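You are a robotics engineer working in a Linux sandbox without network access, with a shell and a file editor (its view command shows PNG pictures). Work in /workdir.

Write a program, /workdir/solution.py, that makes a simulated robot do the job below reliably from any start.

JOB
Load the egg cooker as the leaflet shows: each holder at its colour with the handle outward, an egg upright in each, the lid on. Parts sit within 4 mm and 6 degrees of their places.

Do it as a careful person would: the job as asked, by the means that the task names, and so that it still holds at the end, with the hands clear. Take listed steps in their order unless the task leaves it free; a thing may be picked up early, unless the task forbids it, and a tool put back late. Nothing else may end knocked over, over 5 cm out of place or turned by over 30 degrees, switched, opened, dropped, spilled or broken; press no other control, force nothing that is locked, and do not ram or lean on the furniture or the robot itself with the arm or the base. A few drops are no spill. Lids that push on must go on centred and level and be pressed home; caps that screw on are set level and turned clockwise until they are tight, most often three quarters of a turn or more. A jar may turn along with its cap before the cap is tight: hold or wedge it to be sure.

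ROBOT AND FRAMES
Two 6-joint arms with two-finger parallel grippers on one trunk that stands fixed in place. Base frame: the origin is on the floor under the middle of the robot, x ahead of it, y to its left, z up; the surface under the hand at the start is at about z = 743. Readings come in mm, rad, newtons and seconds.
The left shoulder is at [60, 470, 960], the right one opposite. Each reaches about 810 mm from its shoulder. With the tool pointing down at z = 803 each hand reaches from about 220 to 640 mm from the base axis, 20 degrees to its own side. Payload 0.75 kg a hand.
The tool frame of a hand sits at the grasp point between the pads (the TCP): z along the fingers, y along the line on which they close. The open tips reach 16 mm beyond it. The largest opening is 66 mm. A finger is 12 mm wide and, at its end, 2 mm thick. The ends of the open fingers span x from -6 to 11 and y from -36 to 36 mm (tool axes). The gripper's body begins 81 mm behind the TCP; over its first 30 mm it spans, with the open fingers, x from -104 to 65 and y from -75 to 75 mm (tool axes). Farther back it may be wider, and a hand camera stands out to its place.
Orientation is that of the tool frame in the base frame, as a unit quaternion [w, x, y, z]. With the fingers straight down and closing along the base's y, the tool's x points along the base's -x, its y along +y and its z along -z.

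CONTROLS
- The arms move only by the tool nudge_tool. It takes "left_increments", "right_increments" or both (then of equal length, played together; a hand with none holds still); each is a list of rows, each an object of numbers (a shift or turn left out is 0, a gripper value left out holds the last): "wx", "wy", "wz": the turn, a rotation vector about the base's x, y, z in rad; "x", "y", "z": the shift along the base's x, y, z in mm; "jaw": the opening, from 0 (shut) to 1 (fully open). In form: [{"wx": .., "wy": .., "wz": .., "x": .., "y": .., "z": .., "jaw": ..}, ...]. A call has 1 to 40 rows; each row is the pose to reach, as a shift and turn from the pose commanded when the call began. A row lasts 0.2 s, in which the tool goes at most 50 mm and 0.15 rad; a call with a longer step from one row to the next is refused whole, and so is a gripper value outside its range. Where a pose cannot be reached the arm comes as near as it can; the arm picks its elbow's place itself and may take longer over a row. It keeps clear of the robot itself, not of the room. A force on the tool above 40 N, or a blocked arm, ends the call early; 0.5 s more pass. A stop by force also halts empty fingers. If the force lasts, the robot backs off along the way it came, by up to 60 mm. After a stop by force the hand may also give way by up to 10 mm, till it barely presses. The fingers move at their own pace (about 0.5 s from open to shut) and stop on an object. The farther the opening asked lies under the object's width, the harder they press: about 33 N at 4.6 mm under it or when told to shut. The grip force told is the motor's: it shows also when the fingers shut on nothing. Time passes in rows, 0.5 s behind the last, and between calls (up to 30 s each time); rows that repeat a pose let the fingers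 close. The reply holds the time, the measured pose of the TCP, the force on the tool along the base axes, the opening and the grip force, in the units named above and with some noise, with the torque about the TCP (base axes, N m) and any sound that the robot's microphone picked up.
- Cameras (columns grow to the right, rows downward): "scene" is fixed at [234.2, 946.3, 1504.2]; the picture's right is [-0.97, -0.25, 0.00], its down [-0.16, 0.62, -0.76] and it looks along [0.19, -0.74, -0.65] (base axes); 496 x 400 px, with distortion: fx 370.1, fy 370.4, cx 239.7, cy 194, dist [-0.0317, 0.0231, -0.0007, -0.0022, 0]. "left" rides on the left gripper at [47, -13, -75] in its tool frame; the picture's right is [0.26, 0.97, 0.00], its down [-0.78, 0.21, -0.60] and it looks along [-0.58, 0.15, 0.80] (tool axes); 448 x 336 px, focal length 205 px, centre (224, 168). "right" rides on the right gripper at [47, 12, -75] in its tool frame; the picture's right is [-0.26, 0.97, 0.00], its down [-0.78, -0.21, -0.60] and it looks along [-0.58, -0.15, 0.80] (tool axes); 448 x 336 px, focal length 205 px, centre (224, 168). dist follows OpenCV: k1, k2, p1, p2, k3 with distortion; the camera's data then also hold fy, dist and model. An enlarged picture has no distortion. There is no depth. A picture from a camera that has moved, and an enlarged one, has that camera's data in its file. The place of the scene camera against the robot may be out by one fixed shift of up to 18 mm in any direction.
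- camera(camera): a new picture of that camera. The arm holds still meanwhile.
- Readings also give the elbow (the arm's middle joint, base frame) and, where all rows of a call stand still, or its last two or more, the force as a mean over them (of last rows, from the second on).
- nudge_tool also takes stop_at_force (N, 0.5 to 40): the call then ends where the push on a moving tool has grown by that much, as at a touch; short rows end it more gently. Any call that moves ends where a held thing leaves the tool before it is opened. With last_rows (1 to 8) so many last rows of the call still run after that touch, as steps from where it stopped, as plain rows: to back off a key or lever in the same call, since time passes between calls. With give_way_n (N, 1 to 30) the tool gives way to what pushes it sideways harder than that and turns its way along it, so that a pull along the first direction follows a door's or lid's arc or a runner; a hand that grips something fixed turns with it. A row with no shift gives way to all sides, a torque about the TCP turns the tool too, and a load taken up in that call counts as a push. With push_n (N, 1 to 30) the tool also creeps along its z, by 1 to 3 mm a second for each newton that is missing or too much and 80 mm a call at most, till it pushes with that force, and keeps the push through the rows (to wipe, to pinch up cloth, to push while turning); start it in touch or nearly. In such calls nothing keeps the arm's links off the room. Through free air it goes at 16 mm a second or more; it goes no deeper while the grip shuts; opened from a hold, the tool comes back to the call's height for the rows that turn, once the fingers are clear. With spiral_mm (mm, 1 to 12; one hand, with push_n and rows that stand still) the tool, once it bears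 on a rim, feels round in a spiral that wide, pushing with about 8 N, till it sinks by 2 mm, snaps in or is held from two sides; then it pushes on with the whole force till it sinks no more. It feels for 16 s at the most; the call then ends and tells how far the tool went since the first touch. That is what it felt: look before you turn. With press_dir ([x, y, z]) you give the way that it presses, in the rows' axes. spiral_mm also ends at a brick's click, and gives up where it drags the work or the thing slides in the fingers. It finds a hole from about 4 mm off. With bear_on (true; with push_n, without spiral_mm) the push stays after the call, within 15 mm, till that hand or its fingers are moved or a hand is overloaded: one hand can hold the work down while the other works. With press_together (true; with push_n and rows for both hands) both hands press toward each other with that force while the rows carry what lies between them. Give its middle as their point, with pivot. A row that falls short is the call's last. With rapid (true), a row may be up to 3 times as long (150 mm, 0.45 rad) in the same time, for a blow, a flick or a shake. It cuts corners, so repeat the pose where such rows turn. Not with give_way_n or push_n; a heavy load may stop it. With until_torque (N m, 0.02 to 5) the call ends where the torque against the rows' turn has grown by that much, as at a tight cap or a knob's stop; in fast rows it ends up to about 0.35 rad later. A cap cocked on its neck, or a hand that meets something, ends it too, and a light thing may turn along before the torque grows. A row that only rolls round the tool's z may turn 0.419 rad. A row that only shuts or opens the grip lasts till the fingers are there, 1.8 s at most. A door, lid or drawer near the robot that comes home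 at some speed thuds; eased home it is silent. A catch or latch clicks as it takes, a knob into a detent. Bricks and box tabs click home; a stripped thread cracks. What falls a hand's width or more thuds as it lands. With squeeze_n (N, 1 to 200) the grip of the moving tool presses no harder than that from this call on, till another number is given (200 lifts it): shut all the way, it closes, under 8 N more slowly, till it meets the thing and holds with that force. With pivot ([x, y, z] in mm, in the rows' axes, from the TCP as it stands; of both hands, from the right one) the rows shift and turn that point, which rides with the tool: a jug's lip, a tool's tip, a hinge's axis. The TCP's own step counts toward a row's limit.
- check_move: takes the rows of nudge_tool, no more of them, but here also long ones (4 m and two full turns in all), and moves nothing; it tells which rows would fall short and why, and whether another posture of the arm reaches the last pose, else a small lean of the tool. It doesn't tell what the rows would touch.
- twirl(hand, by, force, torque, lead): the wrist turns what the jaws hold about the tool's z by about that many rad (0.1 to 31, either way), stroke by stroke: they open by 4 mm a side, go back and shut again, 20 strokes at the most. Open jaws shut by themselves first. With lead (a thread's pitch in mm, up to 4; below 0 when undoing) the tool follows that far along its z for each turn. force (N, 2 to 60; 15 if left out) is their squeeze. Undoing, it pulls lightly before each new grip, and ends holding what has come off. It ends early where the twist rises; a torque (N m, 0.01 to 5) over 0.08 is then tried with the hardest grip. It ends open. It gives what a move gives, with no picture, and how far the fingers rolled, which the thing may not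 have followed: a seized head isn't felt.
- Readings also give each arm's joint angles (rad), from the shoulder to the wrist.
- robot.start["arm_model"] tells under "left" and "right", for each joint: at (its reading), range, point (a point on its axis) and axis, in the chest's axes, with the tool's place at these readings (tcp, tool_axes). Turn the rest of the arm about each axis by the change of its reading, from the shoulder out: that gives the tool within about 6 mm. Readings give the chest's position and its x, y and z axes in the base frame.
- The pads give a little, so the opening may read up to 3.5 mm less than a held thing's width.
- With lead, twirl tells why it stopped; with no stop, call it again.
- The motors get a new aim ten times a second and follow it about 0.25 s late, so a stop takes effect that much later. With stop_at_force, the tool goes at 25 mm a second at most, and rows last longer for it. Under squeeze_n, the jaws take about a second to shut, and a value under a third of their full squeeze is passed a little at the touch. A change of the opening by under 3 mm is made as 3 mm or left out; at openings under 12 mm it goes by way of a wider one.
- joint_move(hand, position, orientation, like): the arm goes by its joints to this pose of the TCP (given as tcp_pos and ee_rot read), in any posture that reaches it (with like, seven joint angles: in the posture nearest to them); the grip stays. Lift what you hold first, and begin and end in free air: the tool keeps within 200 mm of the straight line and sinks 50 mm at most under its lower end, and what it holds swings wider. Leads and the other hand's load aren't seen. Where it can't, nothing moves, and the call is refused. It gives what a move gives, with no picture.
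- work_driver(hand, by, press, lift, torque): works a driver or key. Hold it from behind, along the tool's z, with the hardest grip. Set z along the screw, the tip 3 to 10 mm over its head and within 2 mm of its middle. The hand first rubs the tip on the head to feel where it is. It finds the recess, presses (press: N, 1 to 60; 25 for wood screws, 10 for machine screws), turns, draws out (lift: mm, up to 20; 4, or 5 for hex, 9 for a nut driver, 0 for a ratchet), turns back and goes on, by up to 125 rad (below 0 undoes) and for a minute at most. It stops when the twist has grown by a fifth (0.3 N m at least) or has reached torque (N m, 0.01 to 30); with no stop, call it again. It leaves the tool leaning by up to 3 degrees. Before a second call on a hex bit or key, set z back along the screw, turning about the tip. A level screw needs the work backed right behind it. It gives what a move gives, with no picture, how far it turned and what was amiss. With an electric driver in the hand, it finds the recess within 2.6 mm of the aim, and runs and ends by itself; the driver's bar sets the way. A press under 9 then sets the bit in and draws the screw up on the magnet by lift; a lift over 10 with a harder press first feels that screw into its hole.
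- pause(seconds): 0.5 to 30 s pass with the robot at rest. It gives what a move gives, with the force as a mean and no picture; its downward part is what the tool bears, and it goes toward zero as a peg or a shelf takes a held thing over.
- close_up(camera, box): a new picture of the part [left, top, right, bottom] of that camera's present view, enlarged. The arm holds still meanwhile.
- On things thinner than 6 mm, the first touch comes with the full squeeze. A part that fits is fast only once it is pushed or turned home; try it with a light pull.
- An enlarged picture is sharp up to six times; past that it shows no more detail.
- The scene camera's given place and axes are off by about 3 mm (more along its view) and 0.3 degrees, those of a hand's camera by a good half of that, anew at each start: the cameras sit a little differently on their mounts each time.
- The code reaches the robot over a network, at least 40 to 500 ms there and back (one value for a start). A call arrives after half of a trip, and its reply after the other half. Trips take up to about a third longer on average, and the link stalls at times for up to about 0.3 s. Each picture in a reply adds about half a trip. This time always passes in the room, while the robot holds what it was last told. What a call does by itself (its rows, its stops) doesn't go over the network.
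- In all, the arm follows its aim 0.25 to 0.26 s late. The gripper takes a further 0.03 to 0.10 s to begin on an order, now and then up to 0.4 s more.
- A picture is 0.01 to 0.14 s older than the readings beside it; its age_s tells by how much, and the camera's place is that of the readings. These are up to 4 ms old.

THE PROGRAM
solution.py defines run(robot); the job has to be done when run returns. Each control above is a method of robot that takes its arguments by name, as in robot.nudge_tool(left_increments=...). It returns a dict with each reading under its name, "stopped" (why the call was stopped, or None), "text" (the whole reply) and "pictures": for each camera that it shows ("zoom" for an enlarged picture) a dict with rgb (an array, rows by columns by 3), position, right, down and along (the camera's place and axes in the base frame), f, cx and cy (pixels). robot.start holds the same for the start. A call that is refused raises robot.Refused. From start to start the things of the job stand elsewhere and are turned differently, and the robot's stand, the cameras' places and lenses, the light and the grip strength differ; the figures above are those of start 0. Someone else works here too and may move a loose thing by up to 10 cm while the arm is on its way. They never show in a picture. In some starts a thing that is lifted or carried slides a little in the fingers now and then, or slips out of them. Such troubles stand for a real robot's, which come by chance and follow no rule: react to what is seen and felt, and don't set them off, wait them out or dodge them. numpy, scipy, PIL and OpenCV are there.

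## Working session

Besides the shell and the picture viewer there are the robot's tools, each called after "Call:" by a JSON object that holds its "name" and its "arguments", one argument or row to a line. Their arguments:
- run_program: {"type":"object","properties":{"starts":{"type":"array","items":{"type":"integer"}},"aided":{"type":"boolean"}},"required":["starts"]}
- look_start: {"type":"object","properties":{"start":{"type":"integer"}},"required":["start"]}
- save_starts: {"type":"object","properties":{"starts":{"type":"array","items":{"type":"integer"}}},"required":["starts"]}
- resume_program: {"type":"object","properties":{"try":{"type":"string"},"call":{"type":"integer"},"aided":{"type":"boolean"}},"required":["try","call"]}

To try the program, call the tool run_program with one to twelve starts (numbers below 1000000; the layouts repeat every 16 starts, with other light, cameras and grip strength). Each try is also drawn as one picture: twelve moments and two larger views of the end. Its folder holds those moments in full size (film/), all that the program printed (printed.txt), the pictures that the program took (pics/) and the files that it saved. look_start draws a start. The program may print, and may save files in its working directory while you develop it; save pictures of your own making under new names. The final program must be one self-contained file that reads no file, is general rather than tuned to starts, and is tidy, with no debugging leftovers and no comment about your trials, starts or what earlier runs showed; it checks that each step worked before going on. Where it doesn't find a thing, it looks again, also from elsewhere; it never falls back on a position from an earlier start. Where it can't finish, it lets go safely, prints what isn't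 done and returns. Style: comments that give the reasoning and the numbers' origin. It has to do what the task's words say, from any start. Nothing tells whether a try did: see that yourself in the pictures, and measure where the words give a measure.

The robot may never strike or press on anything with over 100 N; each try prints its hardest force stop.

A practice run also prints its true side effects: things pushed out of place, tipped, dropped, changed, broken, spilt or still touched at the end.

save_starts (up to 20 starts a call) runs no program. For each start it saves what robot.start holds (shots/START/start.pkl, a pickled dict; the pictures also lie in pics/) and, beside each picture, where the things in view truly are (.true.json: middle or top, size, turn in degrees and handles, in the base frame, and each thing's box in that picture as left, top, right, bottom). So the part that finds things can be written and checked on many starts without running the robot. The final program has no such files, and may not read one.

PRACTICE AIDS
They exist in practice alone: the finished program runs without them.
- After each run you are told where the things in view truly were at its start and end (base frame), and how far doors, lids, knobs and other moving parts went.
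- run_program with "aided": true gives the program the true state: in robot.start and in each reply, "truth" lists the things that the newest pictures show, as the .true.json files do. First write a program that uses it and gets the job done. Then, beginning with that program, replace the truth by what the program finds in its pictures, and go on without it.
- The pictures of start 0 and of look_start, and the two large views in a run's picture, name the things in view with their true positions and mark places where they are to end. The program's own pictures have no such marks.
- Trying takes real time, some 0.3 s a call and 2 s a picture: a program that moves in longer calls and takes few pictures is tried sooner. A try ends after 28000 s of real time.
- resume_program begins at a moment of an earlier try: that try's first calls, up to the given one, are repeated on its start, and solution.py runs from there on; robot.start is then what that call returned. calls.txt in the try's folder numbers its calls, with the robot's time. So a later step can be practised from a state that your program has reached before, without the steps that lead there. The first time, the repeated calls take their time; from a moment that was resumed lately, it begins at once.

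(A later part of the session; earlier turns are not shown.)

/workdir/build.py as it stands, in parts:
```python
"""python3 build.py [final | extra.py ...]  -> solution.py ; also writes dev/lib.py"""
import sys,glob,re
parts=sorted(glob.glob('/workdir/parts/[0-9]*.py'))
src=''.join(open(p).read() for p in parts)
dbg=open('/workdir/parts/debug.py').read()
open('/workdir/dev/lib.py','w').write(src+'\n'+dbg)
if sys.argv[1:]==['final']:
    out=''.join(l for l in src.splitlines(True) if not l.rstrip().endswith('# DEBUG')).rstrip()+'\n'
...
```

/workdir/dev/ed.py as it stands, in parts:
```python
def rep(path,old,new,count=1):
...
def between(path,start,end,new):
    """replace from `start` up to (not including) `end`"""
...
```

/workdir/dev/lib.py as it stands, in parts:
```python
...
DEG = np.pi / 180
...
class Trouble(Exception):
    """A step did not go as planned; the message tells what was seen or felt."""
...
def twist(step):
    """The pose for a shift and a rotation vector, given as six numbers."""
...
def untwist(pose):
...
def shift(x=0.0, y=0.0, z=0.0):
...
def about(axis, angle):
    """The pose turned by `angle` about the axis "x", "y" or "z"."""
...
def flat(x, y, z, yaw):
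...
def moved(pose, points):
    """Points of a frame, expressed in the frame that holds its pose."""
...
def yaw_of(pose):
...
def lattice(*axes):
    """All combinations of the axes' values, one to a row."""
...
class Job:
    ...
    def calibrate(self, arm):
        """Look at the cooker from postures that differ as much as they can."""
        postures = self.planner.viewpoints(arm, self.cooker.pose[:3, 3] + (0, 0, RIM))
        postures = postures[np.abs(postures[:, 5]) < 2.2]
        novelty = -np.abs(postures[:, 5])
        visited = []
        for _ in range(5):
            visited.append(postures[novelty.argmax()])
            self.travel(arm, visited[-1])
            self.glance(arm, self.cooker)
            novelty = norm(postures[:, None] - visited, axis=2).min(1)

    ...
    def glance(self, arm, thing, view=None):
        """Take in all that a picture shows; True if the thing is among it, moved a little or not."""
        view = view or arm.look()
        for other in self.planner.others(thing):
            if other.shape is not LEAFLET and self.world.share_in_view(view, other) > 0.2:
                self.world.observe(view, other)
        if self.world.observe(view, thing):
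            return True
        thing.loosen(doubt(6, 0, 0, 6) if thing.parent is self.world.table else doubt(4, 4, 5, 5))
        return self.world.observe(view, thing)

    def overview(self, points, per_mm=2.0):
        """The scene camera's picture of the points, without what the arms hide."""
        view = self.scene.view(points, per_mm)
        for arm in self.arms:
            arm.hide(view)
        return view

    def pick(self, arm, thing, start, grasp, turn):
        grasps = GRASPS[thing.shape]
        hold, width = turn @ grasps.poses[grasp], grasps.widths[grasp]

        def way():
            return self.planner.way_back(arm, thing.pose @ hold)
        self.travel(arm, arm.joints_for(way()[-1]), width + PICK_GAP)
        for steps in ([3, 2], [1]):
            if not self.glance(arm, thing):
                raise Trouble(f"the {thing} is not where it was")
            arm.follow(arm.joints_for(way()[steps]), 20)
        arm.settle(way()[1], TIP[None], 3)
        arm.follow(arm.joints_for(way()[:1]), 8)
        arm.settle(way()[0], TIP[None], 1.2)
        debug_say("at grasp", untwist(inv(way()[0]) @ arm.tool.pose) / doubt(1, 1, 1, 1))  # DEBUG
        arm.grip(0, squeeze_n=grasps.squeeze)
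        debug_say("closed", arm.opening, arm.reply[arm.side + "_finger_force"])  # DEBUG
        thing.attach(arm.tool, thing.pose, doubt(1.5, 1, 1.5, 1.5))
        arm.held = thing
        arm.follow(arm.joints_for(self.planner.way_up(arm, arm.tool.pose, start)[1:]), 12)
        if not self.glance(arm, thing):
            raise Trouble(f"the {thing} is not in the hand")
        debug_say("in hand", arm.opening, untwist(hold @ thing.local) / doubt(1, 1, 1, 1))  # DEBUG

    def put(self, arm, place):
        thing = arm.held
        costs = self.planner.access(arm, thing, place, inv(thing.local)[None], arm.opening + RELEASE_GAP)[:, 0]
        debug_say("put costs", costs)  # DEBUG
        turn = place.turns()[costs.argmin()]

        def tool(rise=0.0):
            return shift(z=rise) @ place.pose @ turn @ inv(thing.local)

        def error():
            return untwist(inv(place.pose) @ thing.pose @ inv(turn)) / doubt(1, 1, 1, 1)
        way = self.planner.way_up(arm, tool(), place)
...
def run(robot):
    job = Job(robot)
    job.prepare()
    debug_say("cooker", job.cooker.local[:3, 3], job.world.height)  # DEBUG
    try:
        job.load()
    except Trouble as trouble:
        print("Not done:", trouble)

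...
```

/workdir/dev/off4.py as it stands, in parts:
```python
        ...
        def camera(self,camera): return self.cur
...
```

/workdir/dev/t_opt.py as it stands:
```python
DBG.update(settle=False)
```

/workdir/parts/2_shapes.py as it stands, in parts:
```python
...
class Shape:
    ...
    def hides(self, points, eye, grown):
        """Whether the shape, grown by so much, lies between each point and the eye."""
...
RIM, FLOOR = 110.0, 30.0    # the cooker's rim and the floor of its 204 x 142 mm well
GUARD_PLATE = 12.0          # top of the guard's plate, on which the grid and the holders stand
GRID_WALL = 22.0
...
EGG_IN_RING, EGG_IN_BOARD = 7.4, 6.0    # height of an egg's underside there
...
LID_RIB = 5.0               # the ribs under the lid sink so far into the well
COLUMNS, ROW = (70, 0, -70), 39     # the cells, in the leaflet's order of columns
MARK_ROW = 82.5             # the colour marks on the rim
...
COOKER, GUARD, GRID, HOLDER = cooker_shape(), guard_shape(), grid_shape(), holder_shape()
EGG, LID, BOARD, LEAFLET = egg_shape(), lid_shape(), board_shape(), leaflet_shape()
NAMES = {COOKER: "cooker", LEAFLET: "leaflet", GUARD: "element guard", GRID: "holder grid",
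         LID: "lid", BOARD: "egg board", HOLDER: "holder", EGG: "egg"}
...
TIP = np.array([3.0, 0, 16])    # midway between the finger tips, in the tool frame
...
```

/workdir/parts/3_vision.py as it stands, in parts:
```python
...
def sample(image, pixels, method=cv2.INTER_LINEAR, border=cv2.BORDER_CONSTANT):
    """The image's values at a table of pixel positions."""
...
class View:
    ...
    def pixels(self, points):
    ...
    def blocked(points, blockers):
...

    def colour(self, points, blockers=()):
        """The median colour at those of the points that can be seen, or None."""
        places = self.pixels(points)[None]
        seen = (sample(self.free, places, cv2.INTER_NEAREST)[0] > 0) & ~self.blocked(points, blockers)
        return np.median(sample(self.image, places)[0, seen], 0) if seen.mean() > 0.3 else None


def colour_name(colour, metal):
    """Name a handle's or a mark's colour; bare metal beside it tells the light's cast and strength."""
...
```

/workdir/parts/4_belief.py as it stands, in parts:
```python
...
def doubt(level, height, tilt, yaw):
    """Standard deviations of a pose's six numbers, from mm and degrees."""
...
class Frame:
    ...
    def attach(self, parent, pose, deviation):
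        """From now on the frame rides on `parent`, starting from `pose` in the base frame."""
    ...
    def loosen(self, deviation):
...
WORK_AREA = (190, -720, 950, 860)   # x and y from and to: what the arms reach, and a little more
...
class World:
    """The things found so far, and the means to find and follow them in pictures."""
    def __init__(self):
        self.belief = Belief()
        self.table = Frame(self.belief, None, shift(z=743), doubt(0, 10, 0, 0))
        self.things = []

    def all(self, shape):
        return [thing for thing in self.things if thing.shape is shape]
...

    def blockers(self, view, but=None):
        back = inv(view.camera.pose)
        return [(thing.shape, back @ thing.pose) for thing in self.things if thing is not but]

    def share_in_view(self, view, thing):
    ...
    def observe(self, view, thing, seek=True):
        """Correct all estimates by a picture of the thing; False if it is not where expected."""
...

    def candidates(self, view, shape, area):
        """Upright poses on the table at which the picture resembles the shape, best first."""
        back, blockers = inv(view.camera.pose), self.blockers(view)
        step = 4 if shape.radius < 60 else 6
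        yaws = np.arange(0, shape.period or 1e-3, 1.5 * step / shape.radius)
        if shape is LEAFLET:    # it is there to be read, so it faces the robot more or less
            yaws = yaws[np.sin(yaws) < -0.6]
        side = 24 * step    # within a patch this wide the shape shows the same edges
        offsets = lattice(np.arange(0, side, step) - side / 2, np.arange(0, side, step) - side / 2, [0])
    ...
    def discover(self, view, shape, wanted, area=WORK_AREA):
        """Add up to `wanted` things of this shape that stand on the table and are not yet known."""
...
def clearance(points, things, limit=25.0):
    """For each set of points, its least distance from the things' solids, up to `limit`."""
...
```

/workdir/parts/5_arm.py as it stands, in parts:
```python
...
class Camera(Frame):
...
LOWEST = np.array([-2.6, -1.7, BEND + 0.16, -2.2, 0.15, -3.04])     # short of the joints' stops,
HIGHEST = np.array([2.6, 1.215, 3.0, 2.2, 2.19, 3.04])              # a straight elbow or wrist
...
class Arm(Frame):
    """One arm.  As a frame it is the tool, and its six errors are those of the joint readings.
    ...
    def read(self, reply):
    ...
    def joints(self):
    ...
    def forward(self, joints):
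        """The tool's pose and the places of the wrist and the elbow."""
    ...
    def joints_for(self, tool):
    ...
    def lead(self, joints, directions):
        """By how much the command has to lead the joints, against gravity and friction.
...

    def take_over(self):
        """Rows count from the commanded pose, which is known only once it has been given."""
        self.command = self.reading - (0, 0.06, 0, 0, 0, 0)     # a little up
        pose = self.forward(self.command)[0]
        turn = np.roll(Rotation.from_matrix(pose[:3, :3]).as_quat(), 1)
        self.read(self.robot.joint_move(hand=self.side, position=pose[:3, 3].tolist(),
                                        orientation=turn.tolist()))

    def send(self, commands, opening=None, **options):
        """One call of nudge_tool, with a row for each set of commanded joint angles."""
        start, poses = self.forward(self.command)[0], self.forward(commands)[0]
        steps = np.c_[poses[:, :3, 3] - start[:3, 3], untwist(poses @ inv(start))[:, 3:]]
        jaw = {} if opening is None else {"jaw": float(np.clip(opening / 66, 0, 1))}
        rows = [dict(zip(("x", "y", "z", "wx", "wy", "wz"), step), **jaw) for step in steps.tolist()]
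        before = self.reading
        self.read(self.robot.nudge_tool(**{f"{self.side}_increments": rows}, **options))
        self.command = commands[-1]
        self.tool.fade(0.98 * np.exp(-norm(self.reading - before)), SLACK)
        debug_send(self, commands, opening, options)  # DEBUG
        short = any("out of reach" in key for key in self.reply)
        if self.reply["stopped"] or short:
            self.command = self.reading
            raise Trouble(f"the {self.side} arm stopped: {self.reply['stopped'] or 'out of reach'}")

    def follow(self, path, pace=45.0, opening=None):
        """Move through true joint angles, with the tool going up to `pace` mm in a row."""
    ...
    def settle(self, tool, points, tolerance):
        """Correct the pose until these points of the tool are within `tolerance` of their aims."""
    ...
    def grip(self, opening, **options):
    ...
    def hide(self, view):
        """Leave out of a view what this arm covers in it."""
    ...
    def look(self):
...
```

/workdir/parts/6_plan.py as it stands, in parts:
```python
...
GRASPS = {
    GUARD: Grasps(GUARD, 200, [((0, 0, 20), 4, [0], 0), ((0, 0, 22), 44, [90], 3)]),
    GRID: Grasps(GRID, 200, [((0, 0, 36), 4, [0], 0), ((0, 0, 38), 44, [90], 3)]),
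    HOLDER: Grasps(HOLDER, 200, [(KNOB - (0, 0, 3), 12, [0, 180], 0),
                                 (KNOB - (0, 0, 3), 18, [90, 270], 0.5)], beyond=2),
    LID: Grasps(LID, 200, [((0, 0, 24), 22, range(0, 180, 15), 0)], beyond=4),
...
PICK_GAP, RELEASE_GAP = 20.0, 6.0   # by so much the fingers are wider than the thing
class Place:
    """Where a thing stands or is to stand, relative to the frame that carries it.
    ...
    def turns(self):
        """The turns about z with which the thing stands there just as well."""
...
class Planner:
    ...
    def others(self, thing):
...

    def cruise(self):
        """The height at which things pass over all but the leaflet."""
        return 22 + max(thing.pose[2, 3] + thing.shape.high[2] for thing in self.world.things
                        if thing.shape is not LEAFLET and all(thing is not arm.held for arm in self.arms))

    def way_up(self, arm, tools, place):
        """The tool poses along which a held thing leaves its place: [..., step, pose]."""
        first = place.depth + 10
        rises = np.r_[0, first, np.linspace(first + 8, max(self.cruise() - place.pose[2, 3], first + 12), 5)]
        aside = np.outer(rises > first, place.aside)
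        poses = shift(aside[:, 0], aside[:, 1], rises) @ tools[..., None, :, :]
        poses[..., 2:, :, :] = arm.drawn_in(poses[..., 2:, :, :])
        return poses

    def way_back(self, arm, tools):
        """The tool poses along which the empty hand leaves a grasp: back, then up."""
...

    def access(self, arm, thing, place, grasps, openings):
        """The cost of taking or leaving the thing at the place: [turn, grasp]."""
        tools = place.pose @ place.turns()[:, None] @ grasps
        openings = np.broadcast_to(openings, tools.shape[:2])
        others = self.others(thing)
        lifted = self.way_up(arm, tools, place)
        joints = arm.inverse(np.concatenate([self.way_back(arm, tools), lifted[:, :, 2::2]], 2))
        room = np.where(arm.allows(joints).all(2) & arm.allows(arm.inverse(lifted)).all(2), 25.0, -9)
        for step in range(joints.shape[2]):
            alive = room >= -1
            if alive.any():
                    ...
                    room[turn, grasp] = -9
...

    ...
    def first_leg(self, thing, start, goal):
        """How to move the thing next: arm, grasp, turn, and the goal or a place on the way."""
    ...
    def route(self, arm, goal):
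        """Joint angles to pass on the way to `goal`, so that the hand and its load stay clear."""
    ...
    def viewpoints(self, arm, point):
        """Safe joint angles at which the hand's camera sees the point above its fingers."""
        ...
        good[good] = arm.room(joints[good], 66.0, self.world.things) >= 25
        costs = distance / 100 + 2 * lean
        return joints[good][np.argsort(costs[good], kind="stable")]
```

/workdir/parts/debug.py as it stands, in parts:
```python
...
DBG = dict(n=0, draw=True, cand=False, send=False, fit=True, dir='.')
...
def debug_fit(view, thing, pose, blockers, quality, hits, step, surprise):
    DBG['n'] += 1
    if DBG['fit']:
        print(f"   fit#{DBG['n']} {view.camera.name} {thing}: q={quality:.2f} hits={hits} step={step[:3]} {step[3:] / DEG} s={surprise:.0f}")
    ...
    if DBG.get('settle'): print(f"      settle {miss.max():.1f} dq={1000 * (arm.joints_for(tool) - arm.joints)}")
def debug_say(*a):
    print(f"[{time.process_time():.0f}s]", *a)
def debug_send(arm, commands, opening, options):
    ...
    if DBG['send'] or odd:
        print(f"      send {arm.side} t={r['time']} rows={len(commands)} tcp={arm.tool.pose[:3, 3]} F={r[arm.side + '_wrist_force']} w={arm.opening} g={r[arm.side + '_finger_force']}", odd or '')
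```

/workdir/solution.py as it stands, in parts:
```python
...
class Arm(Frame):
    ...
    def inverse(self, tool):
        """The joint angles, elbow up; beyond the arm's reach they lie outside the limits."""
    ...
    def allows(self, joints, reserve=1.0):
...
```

```bash
cd /workdir && export OMP_NUM_THREADS=1 && python3 - <<'EOF'
import sys;sys.path.insert(0,'dev')
from ed import *
between('5_arm.py','    def take_over(','    def send(','''    def take_over(self):
        """Rows count from the commanded pose, which is known only once it has been given."""
        self.command = np.clip(self.reading + self.lead(self.reading[None], 0)[0], LOWEST, HIGHEST)
        pose = self.forward(self.command)[0]
        turn = np.roll(Rotation.from_matrix(pose[:3, :3]).as_quat(), 1)
        try:
            self.read(self.robot.joint_move(hand=self.side, position=pose[:3, 3].tolist(),
                                            orientation=turn.tolist(),
                                            like=list(self.reply[f"{self.side}_joint angles"])))
        except self.robot.Refused:
            debug_say("joint_move refused")  # DEBUG
            self.command = self.reading

''')
rep('5_arm.py','''        short = any("out of reach" in key for key in self.reply)
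        if self.reply["stopped"] or short:
            self.command = self.reading
            raise Trouble(f"the {self.side} arm stopped: {self.reply['stopped'] or 'out of reach'}")
''','''        reason = self.reply["stopped"] or next((key for key in self.reply if "reach" in key), None)
        if reason:
            self.take_over()
            raise Trouble(f"the {self.side} arm stopped: {reason}")
''')
between('6_plan.py','    def cruise(','    def way_up(','''    def cruise(self):
        """The height at which things pass over all but the leaflet, even over those not yet found."""
        unknown = (HOLDER if self.world.all(LEAFLET) else LEAFLET).high[2] + self.world.height
        held = [arm.held for arm in self.arms]
        return 22 + max([unknown] + [thing.pose[2, 3] + thing.shape.high[2] for thing in self.world.things
                                     if thing.shape is not LEAFLET and thing not in held])

''')
rep('6_plan.py','''        costs = distance / 100 + 2 * lean
''','''        for thing in self.world.all(COOKER) + self.world.all(LEAFLET):
            back = inv(thing.pose)
            good &= ~thing.shape.hides(moved(back, eyes[:, :3, 3]), moved(back, point)[0], 0)
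        costs = distance / 100 + 2 * lean
''')
EOF
cat > parts/7_job.py <<'EOF'
# ------------------------------------------------------------------------------------- the job

WANTED = {COOKER: 1, LEAFLET: 1, GUARD: 1, GRID: 1, LID: 1, BOARD: 1, EGG: 6, HOLDER: 6}
CELLS = [(x, side) for side in (1, -1) for x in COLUMNS]    # the leaflet fills the far row first
STEPS = ([(GUARD, None), (GRID, None)] + [(HOLDER, cell) for cell in CELLS]
         + [(EGG, cell) for cell in CELLS] + [(LID, None)])


class Job:
    def __init__(self, robot):
        self.world = World()
        self.scene = Camera(robot, "scene", self.world.belief, None, doubt(10, 10, 0.3, 0.3))
        self.arms = [Arm(robot, self.world, side) for side in ("left", "right")]
        self.planner = Planner(self.world, self.arms)
        self.marks = {}     # cell: the colour of its mark on the rim
        self.loaded = {}    # step: the thing that has been seen to sit in its place

    @property
    def cooker(self):
        return self.world.all(COOKER)[0]

    # ---- looking

    def overview(self, points, per_mm):
        """The scene camera's picture of the points, without what the arms hide."""
        view = self.scene.view(points, per_mm)
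        for arm in self.arms:
            arm.hide(view)
        return view

    def confirm(self, view, thing):
        """Take in all that a picture shows; True if the thing is among it, moved a little or not."""
        for other in self.planner.others(thing):
            if other.shape is not LEAFLET and self.world.share_in_view(view, other) > 0.2:
                self.world.observe(view, other)
        return self.world.track(view, thing)

    def read_marks(self, view):
        pose = inv(view.camera.pose) @ self.cooker.pose
        blockers = self.world.blockers(view, self.cooker)
        for x, side in CELLS:
            mark, metal = (view.colour(moved(pose @ shift(x, side * MARK_ROW, RIM),
                                             lattice(along, (-2, 2), [0])), blockers)
                           for along in ((-10, -3, 3, 10), (-28, -23, 23, 28)))
            name = colour_name(mark, metal)
            if name:
                self.marks.setdefault((x, side), []).append(name)

    def missing(self):
        return [shape for shape, count in WANTED.items() if len(self.world.all(shape)) < count]

    def take_stock(self, view, area):
        """Forget the loose things that have gone from their places, and find those missing."""
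        for thing in list(self.world.things):
            if self.world.share_in_view(view, thing) > 0.5 and not self.world.track(view, thing) \
                    and thing.shape is not COOKER and thing.parent is self.world.table:
                self.world.forget(thing)
        for shape in self.missing():
            self.world.discover(view, shape, WANTED[shape] - len(self.world.all(shape)), area)

    def survey(self):
        self.park()
        heights = self.world.height + np.array([-8, 157])
        view = self.overview(lattice(WORK_AREA[::2], WORK_AREA[1::2], heights), 1.0)
        self.take_stock(view, WORK_AREA)
        return view

    def search(self, overview):
        """Look with the hands for what is still missing, first where the overview is blind."""
        spots = lattice(np.arange(230, 860, 40), np.arange(-560, 780, 40), [self.world.height + 20])
        doubts = np.where(overview.shows(spots, self.world), 0.05, 1.0)
        for place in self.world.vacated:
            doubts[norm(spots - place, axis=1) < 130] *= 8
        for _ in range(10):
            if not self.missing():
                break
            spot = spots[(np.exp(-(norm(spots[:, None] - spots, axis=2) / 70) ** 2) @ doubts).argmax()]
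            near = norm(spots - spot, axis=1)
            for arm in sorted(self.arms, key=lambda arm: norm(arm.shoulder - spot)):
                postures = self.planner.viewpoints(arm, spot)
                if len(postures):
                    debug_say("search", spot, arm.side, [NAMES[s] for s in self.missing()])  # DEBUG
                    self.travel(arm, postures[0], 66)
                    view = arm.look()
                    self.take_stock(view, np.r_[spot[:2] - 190, spot[:2] + 190])
                    doubts[view.shows(spots, self.world) & (near < 160)] *= 0.1
                    break
            doubts[near < 70] *= 0.1
        self.world.vacated.clear()

    def calibrate(self, arm):
        """Look at the cooker from postures that differ as much as they can."""
        postures = self.planner.viewpoints(arm, self.cooker.pose[:3, 3] + (0, 0, RIM))
        postures = postures[np.abs(postures[:, 5]) < 2.2]
        novelty, visited = -np.abs(postures[:, 5]), []
        for _ in range(5):
            visited.append(postures[novelty.argmax()])
            self.travel(arm, visited[-1])
            view = arm.look()
            if self.confirm(view, self.cooker):
                self.read_marks(view)
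            novelty = norm(postures[:, None] - visited, axis=2).min(1)

    def prepare(self):
        for arm in self.arms:
            arm.take_over()
        for arm in self.arms:
            arm.follow([np.r_[arm.joints[0], arm.parked[1:]], arm.parked], 35)
        overview = self.survey()
        for arm in self.arms[::-1]:
            self.calibrate(arm)
        self.search(overview)
        debug_say("cooker", self.cooker.pose[:3, 3], yaw_of(self.cooker.pose) / DEG, self.marks)  # DEBUG

    # ---- moving things

    def park(self, but=None):
        for arm in self.arms:
            if arm is not but and norm(arm.joints - arm.parked) > 0.3:
                arm.follow(self.planner.route(arm, arm.parked), 38)

    def travel(self, arm, joints, opening=None):
        self.park(but=arm)
        arm.follow(self.planner.route(arm, joints), 25 if arm.held else 38, opening)

    def check_hold(self, arm):
        """Measure how the thing sits in the fingers, since it may have slid."""
        thing = arm.held
        thing.loosen(doubt(0.5, 0.5, 0.5, 0.5))
        seen = self.confirm(arm.look(), thing)
        if not seen:
            around = thing.pose[:3, 3] + 1.3 * thing.shape.corners @ thing.pose[:3, :3].T
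            seen = self.confirm(self.overview(around, 1.5), thing)
        debug_say("in hand", arm.opening, untwist(self.hold @ thing.local) / doubt(1, 1, 1, 1))  # DEBUG
        return seen

    def pick(self, arm, thing, start, grasp, turn):
        grasps = GRASPS[thing.shape]
        hold, width = turn @ grasps.poses[grasp], grasps.widths[grasp]
        self.hold = hold  # DEBUG

        def way():
            return self.planner.way_back(arm, thing.pose @ hold)
        self.travel(arm, arm.joints_for(way()[-1]), width + PICK_GAP)
        for steps in ([3, 2], [1], []):
            if not self.confirm(arm.look(), thing):
                self.world.forget(thing)
                raise Trouble(f"the {thing} is no longer where it was")
            if steps:
                arm.follow(arm.joints_for(way()[steps]), 20)
        arm.settle(way()[1], TIP[None], 3)
        arm.follow(arm.joints_for(way()[:1]), 8)
        arm.settle(way()[0], TIP[None], 1.2)
        debug_say("at grasp", untwist(inv(way()[0]) @ arm.tool.pose) / doubt(1, 1, 1, 1))  # DEBUG
        arm.grip(0, squeeze_n=grasps.squeeze)
        debug_say("closed", arm.opening, arm.reply[arm.side + "_finger_force"])  # DEBUG
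        if not max(width - 5, width / 2) < arm.opening < width + 3:
            raise Trouble(f"the fingers shut to {arm.opening} mm instead of on the {thing}")
        thing.attach(arm.tool, thing.pose, doubt(1.5, 1, 1.5, 1.5))
        arm.held = thing
        arm.follow(arm.joints_for(self.planner.way_up(arm, arm.tool.pose, start)[1:]), 12)
        if not self.check_hold(arm):
            raise Trouble(f"the {thing} is not seen in the hand")

    def put(self, arm, place):
        thing = arm.held
        costs = self.planner.access(arm, thing, place, inv(thing.local)[None], arm.opening + RELEASE_GAP)[:, 0]
        debug_say("put costs", costs.min())  # DEBUG
        if not np.isfinite(costs.min()):
            raise Trouble(f"the {thing} does not fit its place as it is held")
        turn = place.turns()[costs.argmin()]

        def tool(rise=0.0):
            return shift(z=rise) @ place.pose @ turn @ inv(thing.local)

        def error():
            return untwist(inv(place.pose) @ thing.pose @ inv(turn)) / doubt(1, 1, 1, 1)

        def lower(rise, pace):
            heights = np.linspace(error()[2], rise, 2 + int(abs(error()[2] - rise) / 10))[1:]
            arm.follow(arm.joints_for(tool(heights)), pace)
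            debug_say("down", rise, error(), arm.reply[arm.side + "_wrist_force"])  # DEBUG

        def steady(rise):
            arm.settle(tool(rise), moved(thing.local, thing.shape.corners[::2]), 1.2)
            debug_say("hover", error())  # DEBUG

        self.travel(arm, arm.joints_for(self.planner.way_up(arm, tool(), place)[-1]))
        self.check_hold(arm)
        arm.follow(arm.joints_for(self.planner.way_up(arm, tool(), place)[:0:-1]), 12)
        for _ in range(4):
            self.check_hold(arm)
            steady(place.depth + 6)
            if place.depth > 15:
                lower(place.depth - 12, 5)
                self.check_hold(arm)
                if error()[2] > place.depth - 6 or norm(error()[3:5]) > 3:
                    lower(place.depth + 8, 8)
                    continue
                lower(6, 8)
                steady(4)
            lower(-2, 3)
            if error()[2] < 3:
                break
            lower(place.depth + 8, 8)
        else:
            raise Trouble(f"the {thing} does not go down into its place")
        thing.attach(place.parent, thing.pose, doubt(1.5, 1.5, 2, 2))
        arm.held = None
        arm.grip(arm.opening + RELEASE_GAP + (0 if thing.shape is EGG else 10))
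        way = self.planner.way_back(arm, arm.tool.pose)
        arm.follow(arm.joints_for(way[1:]), 15)
        seen = self.confirm(arm.look(), thing)
        debug_say("left", seen, error(), debug_truth(arm, thing))  # DEBUG

    def bring(self, thing, goal):
        for _ in range(4):
            start = Place(thing.shape, self.world.table, inv(self.world.table.pose) @ thing.pose)
            arm, grasp, turn, target = self.planner.first_leg(thing, start, goal)
            self.pick(arm, thing, start, grasp, turn)
            self.put(arm, target)
            if target is goal:
                return
        raise Trouble(f"the {thing} gets no nearer to its place")

    # ---- the leaflet's steps

    def place_for(self, shape, cell):
        if shape is GUARD:      # its feet are set in, so the close fit begins at the plate
            return Place(shape, self.cooker, shift(z=FLOOR), RIM - FLOOR - 8)
        if shape is GRID:
            return Place(shape, self.cooker, shift(z=FLOOR + GUARD_PLATE), RIM - FLOOR - GUARD_PLATE)
        if shape is LID:        # it passes between the handles
            return Place(shape, self.cooker, shift(z=RIM - LID_RIB), 48)
        if shape is EGG:        # it keeps away from the handle's stem for as long as it can
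            return Place(shape, self.loaded[HOLDER, cell], shift(z=EGG_IN_RING), 6, (0, -7, 0))
        grid = self.loaded[GRID, None]
        square = about("z", np.pi * round(yaw_of(grid.local) / np.pi))
        return Place(shape, grid, square @ flat(cell[0], cell[1] * ROW, 0, (cell[1] - 1) * np.pi / 2), GRID_WALL)

    def part_for(self, shape, cell):
        parts = [thing for thing in self.world.all(shape) if thing not in self.loaded.values()]
        if shape is HOLDER:
            names = self.marks.get(cell, [None])
            parts = [thing for thing in parts if thing.colour == max(names, key=names.count)]
        if not parts:
            raise Trouble(f"the {NAMES[shape]} that comes next is not found")
        return min(parts, key=lambda thing: min(norm(thing.pose[:3, 3] - arm.shoulder) for arm in self.arms))

    def free_hands(self):
        for arm in self.arms:
            if arm.held and arm.opening < 2:
                self.world.forget(arm.held)
                arm.held = None
            if arm.held:
                raise RuntimeError("holding")
            elif arm.tool.pose[2, 3] < self.planner.cruise():
                arm.grip(arm.opening + 8)
                arm.follow(arm.joints_for(self.planner.way_back(arm, arm.tool.pose)[1:]), 15)

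    def load(self):
        for step in STEPS:
            for attempt in range(4):
                try:
                    part = self.part_for(*step)
                    self.bring(part, self.place_for(*step))
                    self.loaded[step] = part
                    debug_save(self)  # DEBUG
                    break
                except Trouble as trouble:
                    print("Trying again:", trouble)
                    self.free_hands()
                    self.search(self.survey())
            else:
                raise Trouble("gave up")
        self.park()


def run(robot):
    job = Job(robot)
    try:
        job.prepare()
        debug_save(job)  # DEBUG
        job.load()
    except (Trouble, RuntimeError) as trouble:
        print("Not done:", trouble)
EOF
python3 - <<'EOF'
import sys;sys.path.insert(0,'/workdir/dev')
from ed import *
rep('4_belief.py','''        self.things = []
''','''        self.things = []
        self.vacated = []   # the places from which things have gone lately
''')
rep('4_belief.py','''    def blockers(self, view''','''    def forget(self, thing):
        debug_say("forget", thing, thing.pose[:3, 3])  # DEBUG
        self.things.remove(thing)
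        self.vacated.append(np.r_[thing.pose[:2, 3], self.height])

    def blockers(self, view''')
rep('4_belief.py','''    def candidates(self''','''    def track(self, view, thing):
        """Like observe, but allowing that the thing has been nudged or has slid."""
        if self.observe(view, thing):
            return True
        before = self.belief.covariance.copy()
        thing.loosen(doubt(6, 0, 0, 6) if thing.parent is self.table else doubt(4, 4, 5, 5))
        if thing.shape is not COOKER and self.observe(view, thing):
            return True
        self.belief.covariance = before
        return False

    def candidates(self''')
rep('3_vision.py','''    def colour(self''','''    def shows(self, points, world):
        """Which of these points of the base frame can be seen."""
        points = moved(inv(self.camera.pose), points)
        return ((sample(self.free, self.pixels(points)[None], cv2.INTER_NEAREST)[0] > 0)
                & ~self.blocked(points, world.blockers(self)))

    def colour(self''')
rep('7_job.py','''        doubts = np.where(''','''        spots = spots[clearance(spots[:, None], self.world.things) > 20]
        doubts = np.where(''')
rep('debug.py','''    DBG['n'] += 1
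''','''    import sys
    f = sys._getframe(2)
    main = f.f_code.co_name != 'confirm'
    if not main and not DBG.get('all'): return
    DBG['n'] += 1
''')
rep('debug.py','def debug_say','''def debug_truth(arm, thing):
    if 'truth' not in arm.robot.start: return ''
    c = moved(thing.pose, thing.shape.corners).mean(0)
    t = arm.robot.camera(camera=arm.side).get('truth') or []
    t = [x for x in t if NAMES[thing.shape].split()[-1] == x['name'].split()[-1] and norm(np.array(x['centre']) - c) < 35]
    return f"est {c} truth " + str([(x['centre'], x['tilt'], x['yaw']) for x in t])
def debug_save(job):
    keep = [(o, o.robot) for o in [job.scene] + job.arms + [a.camera for a in job.arms]]
    reps = [a.reply for a in job.arms]
    names = {id(v): k for k, v in globals().items() if isinstance(v, Shape) or (isinstance(v, type) and v.__module__ == Job.__module__)}
    def enc(o, memo):
        if isinstance(o, Shape): return ('shape', names[id(o)])
        if id(type(o)) in names:
            if id(o) not in memo:
                memo[id(o)] = None
                memo[id(o)] = (names[id(type(o))], {k: enc(v, memo) for k, v in o.__dict__.items() if k not in ('robot', 'reply')})
            return ('ref', id(o))
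        if isinstance(o, (list, tuple)): return (type(o).__name__, [enc(x, memo) for x in o])
        if isinstance(o, dict): return ('dict', [(enc(k, memo), enc(v, memo)) for k, v in o.items()])
        return ('val', o)
    memo = {}
    pickle.dump((enc(job, memo), memo), open(f"job{len(job.loaded):02d}.pkl", 'wb'))
    print('saved', len(job.loaded), 't =', max(r['time'] for r in reps))
def debug_load(path, robot=None):
    root, memo = pickle.load(open(path, 'rb')) if isinstance(path, str) else pickle.loads(path)
    objs = {k: object.__new__(globals()[v[0]]) for k, v in memo.items()}
    def dec(e):
        k, v = e
        return (globals()[v] if k == 'shape' else objs[v] if k == 'ref' else [dec(x) for x in v] if k == 'list' else tuple(dec(x) for x in v) if k == 'tuple'
                else {dec(a): dec(b) for a, b in v} if k == 'dict' else v)
    for k, (n, d) in memo.items():
        objs[k].__dict__.update({a: dec(b) for a, b in d.items()}); objs[k].robot = robot
    job = dec(root)
    if robot:
        for a in job.arms: a.read(robot.start)
    return job
def debug_say''')
EOF
python3 build.py dev/t_opt.py
```

```text
1583 lines
```

Call:
{"name": "run_program", "arguments": {
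  "starts": [1],
  "aided": true
}}

```text
start 1: the program ran to its end; ended at 289 s after 151 calls; force stops 0; side effects: eg holder black is still touched; picture: runs/014_start1/film.png
truly, at the start (base frame, mm): element guard middle [301.0, 368.0, 748.0], turned 134.0 degrees; holder grid middle [568.0, 422.0, 757.0], turned 104.0 degrees; red egg holder middle [676.0, -178.0, 788.0], turned 98.0 degrees; brown egg middle [593.0, -279.0, 765.0], turned -79.0 degrees; yellow egg holder middle [412.0, -63.0, 788.0], turned 84.0 degrees; brown egg middle [605.0, -344.0, 765.0], turned -79.0 degrees; green egg holder middle [527.0, -121.0, 788.0], turned 105.0 degrees; brown egg middle [657.0, -266.0, 765.0], turned -79.0 degrees; blue egg holder middle [461.0, -259.0, 788.0], turned -79.0 degrees; brown egg middle [599.0, -434.0, 759.0], turned -138.0 degrees; white egg holder middle [600.0, -62.0, 788.0], turned -101.0 degrees; brown egg middle [722.0, -253.0, 765.0], turned -79.0 degrees; black egg holder middle [327.0, -150.0, 788.0], turned 52.0 degrees; brown egg middle [735.0, -318.0, 765.0], turned -79.0 degrees; cooker lid middle [314.0, 619.0, 747.0], turned -9.0 degrees
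truly, at the end (base frame, mm): element guard middle [483.0, 123.0, 778.0], turned -77.0 degrees; holder grid middle [483.0, 122.0, 799.0], turned -77.0 degrees; red egg holder middle [676.0, -178.0, 788.0], turned 98.0 degrees; brown egg middle [593.0, -279.0, 765.0], turned -79.0 degrees; yellow egg holder middle [412.0, -63.0, 788.0], turned 84.0 degrees; brown egg middle [605.0, -344.0, 765.0], turned -79.0 degrees; green egg holder middle [527.0, -121.0, 788.0], turned 105.0 degrees; brown egg middle [657.0, -266.0, 765.0], turned -79.0 degrees; blue egg holder middle [461.0, -259.0, 788.0], turned -79.0 degrees; brown egg middle [599.0, -434.0, 759.0], turned -138.0 degrees; white egg holder middle [600.0, -62.0, 788.0], turned -101.0 degrees; brown egg middle [722.0, -253.0, 765.0], turned -79.0 degrees; black egg holder middle [290.0, -10.0, 924.0], turned 0.0 degrees; brown egg middle [735.0, -318.0, 765.0], turned -79.0 degrees; cooker lid middle [314.0, 619.0, 747.0], turned -9.0 degrees
.4]
[37s] hover [ 0.   0.2 72.2 -0.1  0.2  0. ]
[37s] down 56.0 [ 0.1  0.2 55.1  0.1 -0.2  0. ] [0.7, -1.1, 0.6]
   fit#43 left holder grid: q=0.73 hits=82 step=[-0.1  0.   0.1] [ 0.   0.  -0.1] s=0
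[37s] in hand 3.4 [-1.5  0.2 -0.4 -0.1  0.3  0.3]
[37s] down 6 [-0.4 -0.1  5.3  0.  -0.  -0.1] [1.2, -0.4, 0.7]
[37s] hover [-0.4 -0.1  5.3  0.  -0.  -0.1]
[37s] down -2 [ 0.1  0.2 -0.4  0.1 -0.1 -0. ] [-0.1, -0.2, 2.7]
   fit#44 left holder grid: q=0.66 hits=104 step=[ 0.2 -0.1  0.5] [ 0.1  0.4 -0.4] s=0
[37s] left True [ 0.3  0.1 -0.   0.2  0.3 -0.4] est [480.5 121.1 797.7] truth [([483.0, 122.0, 799.0], 0, -77.0)]
saved 2 t = 223.2
[37s] plan black holder take [0.4 0. ] leave [0.2 2.4] direct [inf 4.9] -> right 2.9 [290.  -15.  729.7] tilt 0 w 12.0
   fit#45 right black holder: q=0.79 hits=95 step=[ 0.3 -0.5 -0.4] [ 0. -0. -0.] s=1
   fit#46 right black holder: q=0.87 hits=105 step=[ 0.2 -0.3 -0.4] [-0.1 -0.  -0. ] s=1
   fit#47 right black holder: q=0.89 hits=108 step=[ 0.  -0.4 -0.1] [-0.1  0.  -0.1] s=1
[38s] at grasp [-0.6 -0.8 -0.5  0.1 -0.2 -0.2]
[38s] closed 10.9 32.8
   fit#48 right black holder: q=0.87 hits=78 step=[ 0.2 -0.7 -0.5] [ 0.3 -0.1 -0. ] s=0
[38s] in hand 10.9 [-0.4  0.5  0.3  0.5  0.  -0.2]
[38s] put costs 0.0
   fit#49 right black holder: q=0.88 hits=78 step=[ 0.   0.  -0.5] [0.1 0.1 0.1] s=0
[38s] in hand 10.9 [-0.4  0.5 -0.   0.6  0.1 -0.1]
   fit#50 right black holder: q=0.82 hits=73 step=[ 0.   0.  -0.2] [ 0.1  0.  -0. ] s=0
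[38s] in hand 10.9 [-0.4  0.7 -0.1  0.7  0.1 -0.1]
[38s] hover [-0.8 -0.4  5.   0.   0.1  0.1]
[38s] down -2 [-1.3 -1.3 -1.9 -0.1  0.2 -0. ] [-1.1, -0.1, 3.2]
   fit#51 right black holder: q=0.79 hits=95 step=[0.6 1.5 0.1] [ 0.2 -0.4 -0.5] s=1
[39s] left True [-0.8 -0.  -1.8  0.1 -0.2 -0.5] est [289.  -10.1 785. ] truth [([291.0, -10.0, 788.0], 0, 0.0)]
[39s] plan black holder take [0. 0.] leave [0.2 2.4] direct [0.4 inf] -> left 0.4 goal tilt 25 w 12.0
   fit#52 left black holder: q=0.79 hits=70 step=[-0.4 -0.4  0.9] [0.  0.2 0.1] s=1
   fit#53 left black holder: q=0.81 hits=79 step=[-0.3 -0.1  1.3] [ 0.1 -0.1 -0.1] s=2
   fit#54 left black holder: q=0.81 hits=77 step=[-0.3 -0.1  0.7] [ 0.1 -0.1 -0. ] s=1
[39s] at grasp [-0.2  0.2  0.9 -0.1  0.1  0.1]
[39s] closed 11.0 32.9
   fit#55 left black holder: q=0.85 hits=57 step=[0.4 0.5 0.8] [ 0.7 -0.4  0.9] s=1
[39s] in hand 11.0 [-1.  -1.3  2.2  0.5 -0.3  0.7]
[39s] put costs inf
Trying again: the black holder does not fit its place as it is held
Not done: holding
```

```bash
cd /workdir && export OMP_NUM_THREADS=1 && python3 - <<'EOF'
import sys;sys.path.insert(0,'dev')
from ed import *
rep('6_plan.py','def access(self, arm, thing, place, grasps, openings):','def access(self, arm, thing, place, grasps, openings, reserve=1.0):')
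rep('6_plan.py','''        room = np.where(arm.allows(joints).all(2) & arm.allows(arm.inverse(lifted)).all(2), 25.0, -9)
''','''        room = np.where(arm.allows(joints, reserve).all(2)
                        & arm.allows(arm.inverse(lifted), reserve).all(2), 25.0, -9)
''')
rep('7_job.py','arm.opening + RELEASE_GAP)[:, 0]','arm.opening + RELEASE_GAP, 0.2)[:, 0]')
rep('7_job.py','''            lower(-2, 3)
            if error()[2] < 3:''','''            for depth in (3, 5.5, 8):    # until the thing stays behind the command
                lower(-depth, 3)
                if error()[2] > 2.5 - depth:
                    break
            if error()[2] < 4:''')
EOF
cat > dev/mkresume.py <<'EOF'
"""mkresume.py run_folder n [body.py] -> solution.py that resumes from jobNN.pkl"""
import sys,re,subprocess,zlib,base64
d,n=sys.argv[1],int(sys.argv[2])
t=float(re.findall(rf'saved {n} t = ([\d.]+)',open(d+'/printed.txt').read())[-1])
lines=open(d+'/calls.txt').read().split('\n')
for l in lines:
    m=re.findall(r'([\d.]+) s',l)
    if m and abs(float(m[0])-t)<2.5: print(l[:110])
blob=base64.b64encode(zlib.compress(open(f'{d}/job{n:02d}.pkl','rb').read())).decode()
body=open(sys.argv[3]).read() if len(sys.argv)>3 else 'def body(job):\n    job.load()\n'
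open('/tmp/res.py','w').write(f'''
import zlib,base64
{body}
def run(robot):
    job=debug_load(zlib.decompress(base64.b64decode("{blob}")),robot)
    try: body(job)
    except (Trouble,RuntimeError) as e: print("Not done:",e)
''')
subprocess.run(['python3','/workdir/build.py','/workdir/dev/t_opt.py','/tmp/res.py'])
EOF
sed -i 's/        for step in STEPS:/        for step in STEPS[len(self.loaded):]:/' parts/7_job.py; head -3 runs/014_start1/calls.txt; python3 dev/mkresume.py runs/014_start1 2
```

```text
1 0.8 s joint_move
2 1.6 s joint_move
3 6.0 s nudge_tool
1596 lines
108 221.3 s nudge_tool
109 223.2 s nudge_tool
110 223.3 s camera
111 223.8 s camera
```

Call:
{"name": "resume_program", "arguments": {
  "try": "014_start1",
  "call": 109,
  "aided": true
}}

```text
start 1: the program ran to its end; ended at 539 s after 199 calls; force stops 0; side effects: eg holder green is still touched; picture: runs/015_start1/film.png
truly, at the start (base frame, mm): element guard middle [301.0, 368.0, 748.0], turned 134.0 degrees; holder grid middle [568.0, 422.0, 757.0], turned 104.0 degrees; red egg holder middle [676.0, -178.0, 788.0], turned 98.0 degrees; brown egg middle [593.0, -279.0, 765.0], turned -79.0 degrees; yellow egg holder middle [412.0, -63.0, 788.0], turned 84.0 degrees; brown egg middle [605.0, -344.0, 765.0], turned -79.0 degrees; green egg holder middle [527.0, -121.0, 788.0], turned 105.0 degrees; brown egg middle [657.0, -266.0, 765.0], turned -79.0 degrees; blue egg holder middle [461.0, -259.0, 788.0], turned -79.0 degrees; brown egg middle [599.0, -434.0, 759.0], turned -138.0 degrees; white egg holder middle [600.0, -62.0, 788.0], turned -101.0 degrees; brown egg middle [722.0, -253.0, 765.0], turned -79.0 degrees; black egg holder middle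 [327.0, -150.0, 788.0], turned 52.0 degrees; brown egg middle [735.0, -318.0, 765.0], turned -79.0 degrees; cooker lid middle [314.0, 619.0, 747.0], turned -9.0 degrees
truly, at the end (base frame, mm): element guard middle [483.0, 123.0, 778.0], turned -77.0 degrees; holder grid middle [484.0, 123.0, 799.0], turned -77.0 degrees; red egg holder middle [676.0, -178.0, 788.0], turned 98.0 degrees; brown egg middle [593.0, -279.0, 765.0], turned -79.0 degrees; yellow egg holder middle [412.0, -63.0, 788.0], turned 84.0 degrees; brown egg middle [605.0, -344.0, 765.0], turned -79.0 degrees; green egg holder middle [528.0, -124.0, 965.0], turned 104.0 degrees; brown egg middle [657.0, -266.0, 765.0], turned -79.0 degrees; blue egg holder middle [511.0, 201.0, 830.0], turned -77.0 degrees; brown egg middle [599.0, -434.0, 759.0], turned -138.0 degrees; white egg holder middle [527.0, 133.0, 830.0], turned -77.0 degrees; brown egg middle [722.0, -253.0, 765.0], turned -79.0 degrees; black egg holder middle [542.0, 64.0, 830.0], turned -77.0 degrees; brown egg middle [735.0, -318.0, 765.0], turned -79.0 degrees; cooker lid middle [314.0, 619.0, 747.0], turned -9.0 degrees; egg board middle [664.0, -299.0, 741.0], turned -79.0 degrees
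 -0.  -0.2]
[9s] down -3 [ 1.1 -0.3 -0.6 -0.1 -0.   0. ] [1.2, 2.2, 5.0]
[9s] down -5.5 [ 0.3  1.8 -1.5  0.3 -0.1  0.1] [1.5, 2.6, 10.1]
   fit#37 right blue holder: q=0.89 hits=108 step=[-0.6 -0.8  0.2] [-0.1 -0.3 -0.8] s=1
[9s] left True [-0.2  1.1 -1.4  0.1 -0.4 -0.7] est [289.4  -9.1 786.1] truth [([290.0, -9.0, 788.0], 0, 0.0)]
[9s] plan blue holder take [0. 0.] leave [ 0. inf] direct [ 0. inf] -> left 0.0 goal tilt 0 w 12.0
   fit#38 left blue holder: q=0.90 hits=112 step=[-0.3 -0.2  0.8] [-0.1  0.1  0. ] s=1
   fit#39 left blue holder: q=0.83 hits=104 step=[-0.4 -0.5  1. ] [-0.  0.  0.] s=3
   fit#40 left blue holder: q=0.80 hits=99 step=[-0.4 -0.4  0.2] [0.  0.  0.1] s=3
[10s] at grasp [-0.3  0.1  1.  -0.1 -0.1  0.1]
[10s] closed 10.9 33.2
   fit#41 left blue holder: q=0.86 hits=83 step=[ 0.1  0.3 -0.1] [ 0.9 -0.2  0.2] s=0
[10s] in hand 10.9 [-0.5  0.5  0.9  0.9 -0.1  0.3]
[10s] put costs 0.0
   fit#42 left blue holder: q=0.82 hits=78 step=[-0.6  0.3  0.1] [-0.2  0.3  0.1] s=1
[10s] in hand 10.9 [-1.   0.7  0.9  0.7  0.2  0.3]
   fit#43 left blue holder: q=0.83 hits=79 step=[-0.  -0.2 -0. ] [-0.5  0.1 -0.1] s=1
[10s] in hand 10.9 [-1.   0.5  0.9  0.2  0.3  0.2]
[10s] hover [-0.3  0.8 26.7  0.   0.3 -0. ]
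[10s] down 10.0 [-1.8 -1.9  7.9 -0.3  0.4 -0.2] [-2.8, 1.5, 0.3]
   fit#44 left blue holder: q=0.96 hits=85 step=[ 0.1 -0.2 -0.2] [ 0.5 -0.1  0.1] s=1
[11s] in hand 10.9 [-1.   0.3  0.8  0.7  0.2  0.4]
[11s] down 6 [ 1.1 -1.4  5.8  0.1  0.   0. ] [-5.9, 4.0, -0.5]
[11s] hover [-0.5 -0.7  2.5 -0.1  0.3  0. ]
[11s] down -3 [ 1.   1.4  0.3  0.1 -0.3  0.2] [5.0, -3.5, 7.1]
   fit#45 left blue holder: q=0.89 hits=109 step=[-0.6 -0.9  0.5] [-0.2 -0.2 -0.5] s=1
[11s] left True [ 0.5  0.4  0.6 -0.1 -0.5 -0.3] est [509.9 200.5 829.6] truth [([511.0, 201.0, 830.0], 0, -77.0)]
saved 5 t = 510.7
[11s] plan green holder take [4. 0.] leave [0.  0.2] direct [5.7 0.4] -> right 0.4 goal tilt 25 w 12.0
   fit#46 right green holder: q=0.96 hits=102 step=[-0.2  0.  -0.2] [-0.  0.  0.] s=0
   fit#47 right green holder: q=0.92 hits=126 step=[-0.4  0.   0.3] [-0.  0.  0.] s=1
   fit#48 right green holder: q=0.88 hits=119 step=[0.  0.  0.1] [-0.1 -0.   0. ] s=0
[12s] at grasp [-0.3  0.5 -0.5 -0.1  0.  -0.1]
[12s] closed 10.9 32.5
   fit#49 right green holder: q=0.85 hits=91 step=[ 0.1 -0.6  0. ] [ 0.  -0.2 -0.2] s=0
[12s] in hand 10.9 [ 0.1 -0.5  0.  -0.  -0.2 -0.1]
[12s] put costs inf
Trying again: the green holder does not fit its place as it is held
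Not done: holding
```

```bash
cd /workdir/dev && export OMP_NUM_THREADS=1 && grep -E "plan|put costs|left True|left False|saved|send" ../runs/015_start1/printed.txt | cut -c1-160; cat > off5.py <<'EOF'
from lib import *
job=debug_load('../runs/015_start1/job05.pkl');pl=job.planner
step=STEPS[5];th=job.part_for(*step);goal=job.place_for(*step)
start=Place(th.shape,job.world.table,inv(job.world.table.pose)@th.pose)
arm,g,turn,t=pl.first_leg(th,start,goal)
G=GRASPS[HOLDER].poses[g]
for d in ([0]*6,[0,.5,0,0,.003,.002]):
    Gp=G@twist(d);tools=goal.pose@Gp
    up=pl.way_up(arm,tools,goal);poses=up@inv(Gp)
    print(pl.access(arm,th,goal,Gp[None],17.,.2),(inv(goal.pose)@poses)[:,:3,3].T,clearance(moved(poses,HOLDER.skin),pl.others(th)))
    print(arm.inverse(up)*100)
EOF
python3 off5.py
```

```text
[1s] plan black holder take [0.4 0. ] leave [0.2 2.4] direct [inf 4.9] -> right 2.9 [290.  -15.  729.7] tilt 0 w 12.0
[1s] put costs 0.0
[2s] left True [-0.   0.  -2.1 -0.2 -0.9 -0.2] est [289.1  -9.8 784.6] truth [([291.0, -10.0, 788.0], 0, 0.0)]
[2s] plan black holder take [0. 0.] leave [0.2 2.4] direct [0.4 inf] -> left 0.4 goal tilt 25 w 12.0
[3s] put costs 0.0
[4s] left True [-0.  -0.3  0.2 -0.2 -0.2  0.1] est [539.6  63.  828.3] truth [([542.0, 64.0, 830.0], 0, -77.0)]
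saved 3 t = 320.0
[4s] plan white holder take [inf 0.7] leave [ 0. inf] direct [inf inf] -> right 3.8 [290.  -15.  729.8] tilt 45 w 12.0
[5s] put costs 0.0
[6s] left True [ 0.6 -1.9 -1.1 -0.1  1.2  0.1] est [286.8 -16.9 786.3] truth [([288.0, -17.0, 788.0], 0, 150.0)]
[6s] plan white holder take [0. 0.] leave [ 0. inf] direct [ 0. inf] -> left 0.0 goal tilt 5 w 12.0
[7s] put costs 0.0
[8s] left True [ 0.7  1.   1.6  0.  -0.1  0.5] est [526.  131.6 830.5] truth [([527.0, 132.0, 830.0], 0, -77.0)]
saved 4 t = 419.3
[8s] plan blue holder take [inf  0.] leave [ 0. inf] direct [inf inf] -> right 2.5 [290.  -15.  730.3] tilt 0 w 12.0
[9s] put costs 0.0
[9s] left True [-0.2  1.1 -1.4  0.1 -0.4 -0.7] est [289.4  -9.1 786.1] truth [([290.0, -9.0, 788.0], 0, 0.0)]
[9s] plan blue holder take [0. 0.] leave [ 0. inf] direct [ 0. inf] -> left 0.0 goal tilt 0 w 12.0
[10s] put costs 0.0
[11s] left True [ 0.5  0.4  0.6 -0.1 -0.5 -0.3] est [509.9 200.5 829.6] truth [([511.0, 201.0, 830.0], 0, -77.0)]
saved 5 t = 510.7
[11s] plan green holder take [4. 0.] leave [0.  0.2] direct [5.7 0.4] -> right 0.4 goal tilt 25 w 12.0
[12s] put costs inf
[1s] plan green holder take [4. 0.] leave [0.  0.2] direct [5.7 0.4] -> right 0.4 goal tilt 25 w 12.0
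[[0.]] [[ -0.    0.1   0.2  -1.5  -5.7 -10.6 -16.3]
 [  0.   -0.1  -0.2   2.3   8.6  15.9  24.2]
 [  0.   32.   40.   64.4  88.9 113.3 137.8]] [-1.   6.4  6.4  3.8 19.7 25.  25. ]
[[  82.5   93.2   73.2   38.   123.8 -105.4]
 [  82.5   92.2   64.3   36.9  133.  -101.7]
 [  82.5   92.3   61.4   36.7  135.6 -100.6]
 [  82.5   91.    55.7   36.2  142.1  -98.1]
 [  82.5   86.7   55.7   36.   146.1  -96.6]
 [  82.5   82.4   55.7   35.9  150.2  -95. ]
 [  82.5   77.9   55.7   35.8  154.3  -93.5]]
[[0.]] [[ -0.    0.1   0.2  -1.5  -5.7 -10.7 -16.3]
 [  0.   -0.1  -0.2   2.3   8.6  15.9  24.1]
 [  0.   32.   40.   64.4  88.9 113.3 137.8]] [-1.   6.4  6.4  3.9 19.7 25.  25. ]
[[  82.6   93.1   73.2   37.7  124.  -105. ]
 [  82.6   92.1   64.4   36.6  133.1 -101.3]
 [  82.6   92.2   61.5   36.4  135.7 -100.3]
 [  82.6   91.    55.7   35.9  142.2  -97.7]
 [  82.6   86.7   55.7   35.7  146.3  -96.2]
 [  82.6   82.3   55.7   35.6  150.4  -94.7]
 [  82.6   77.9   55.7   35.5  154.5  -93.1]]
```

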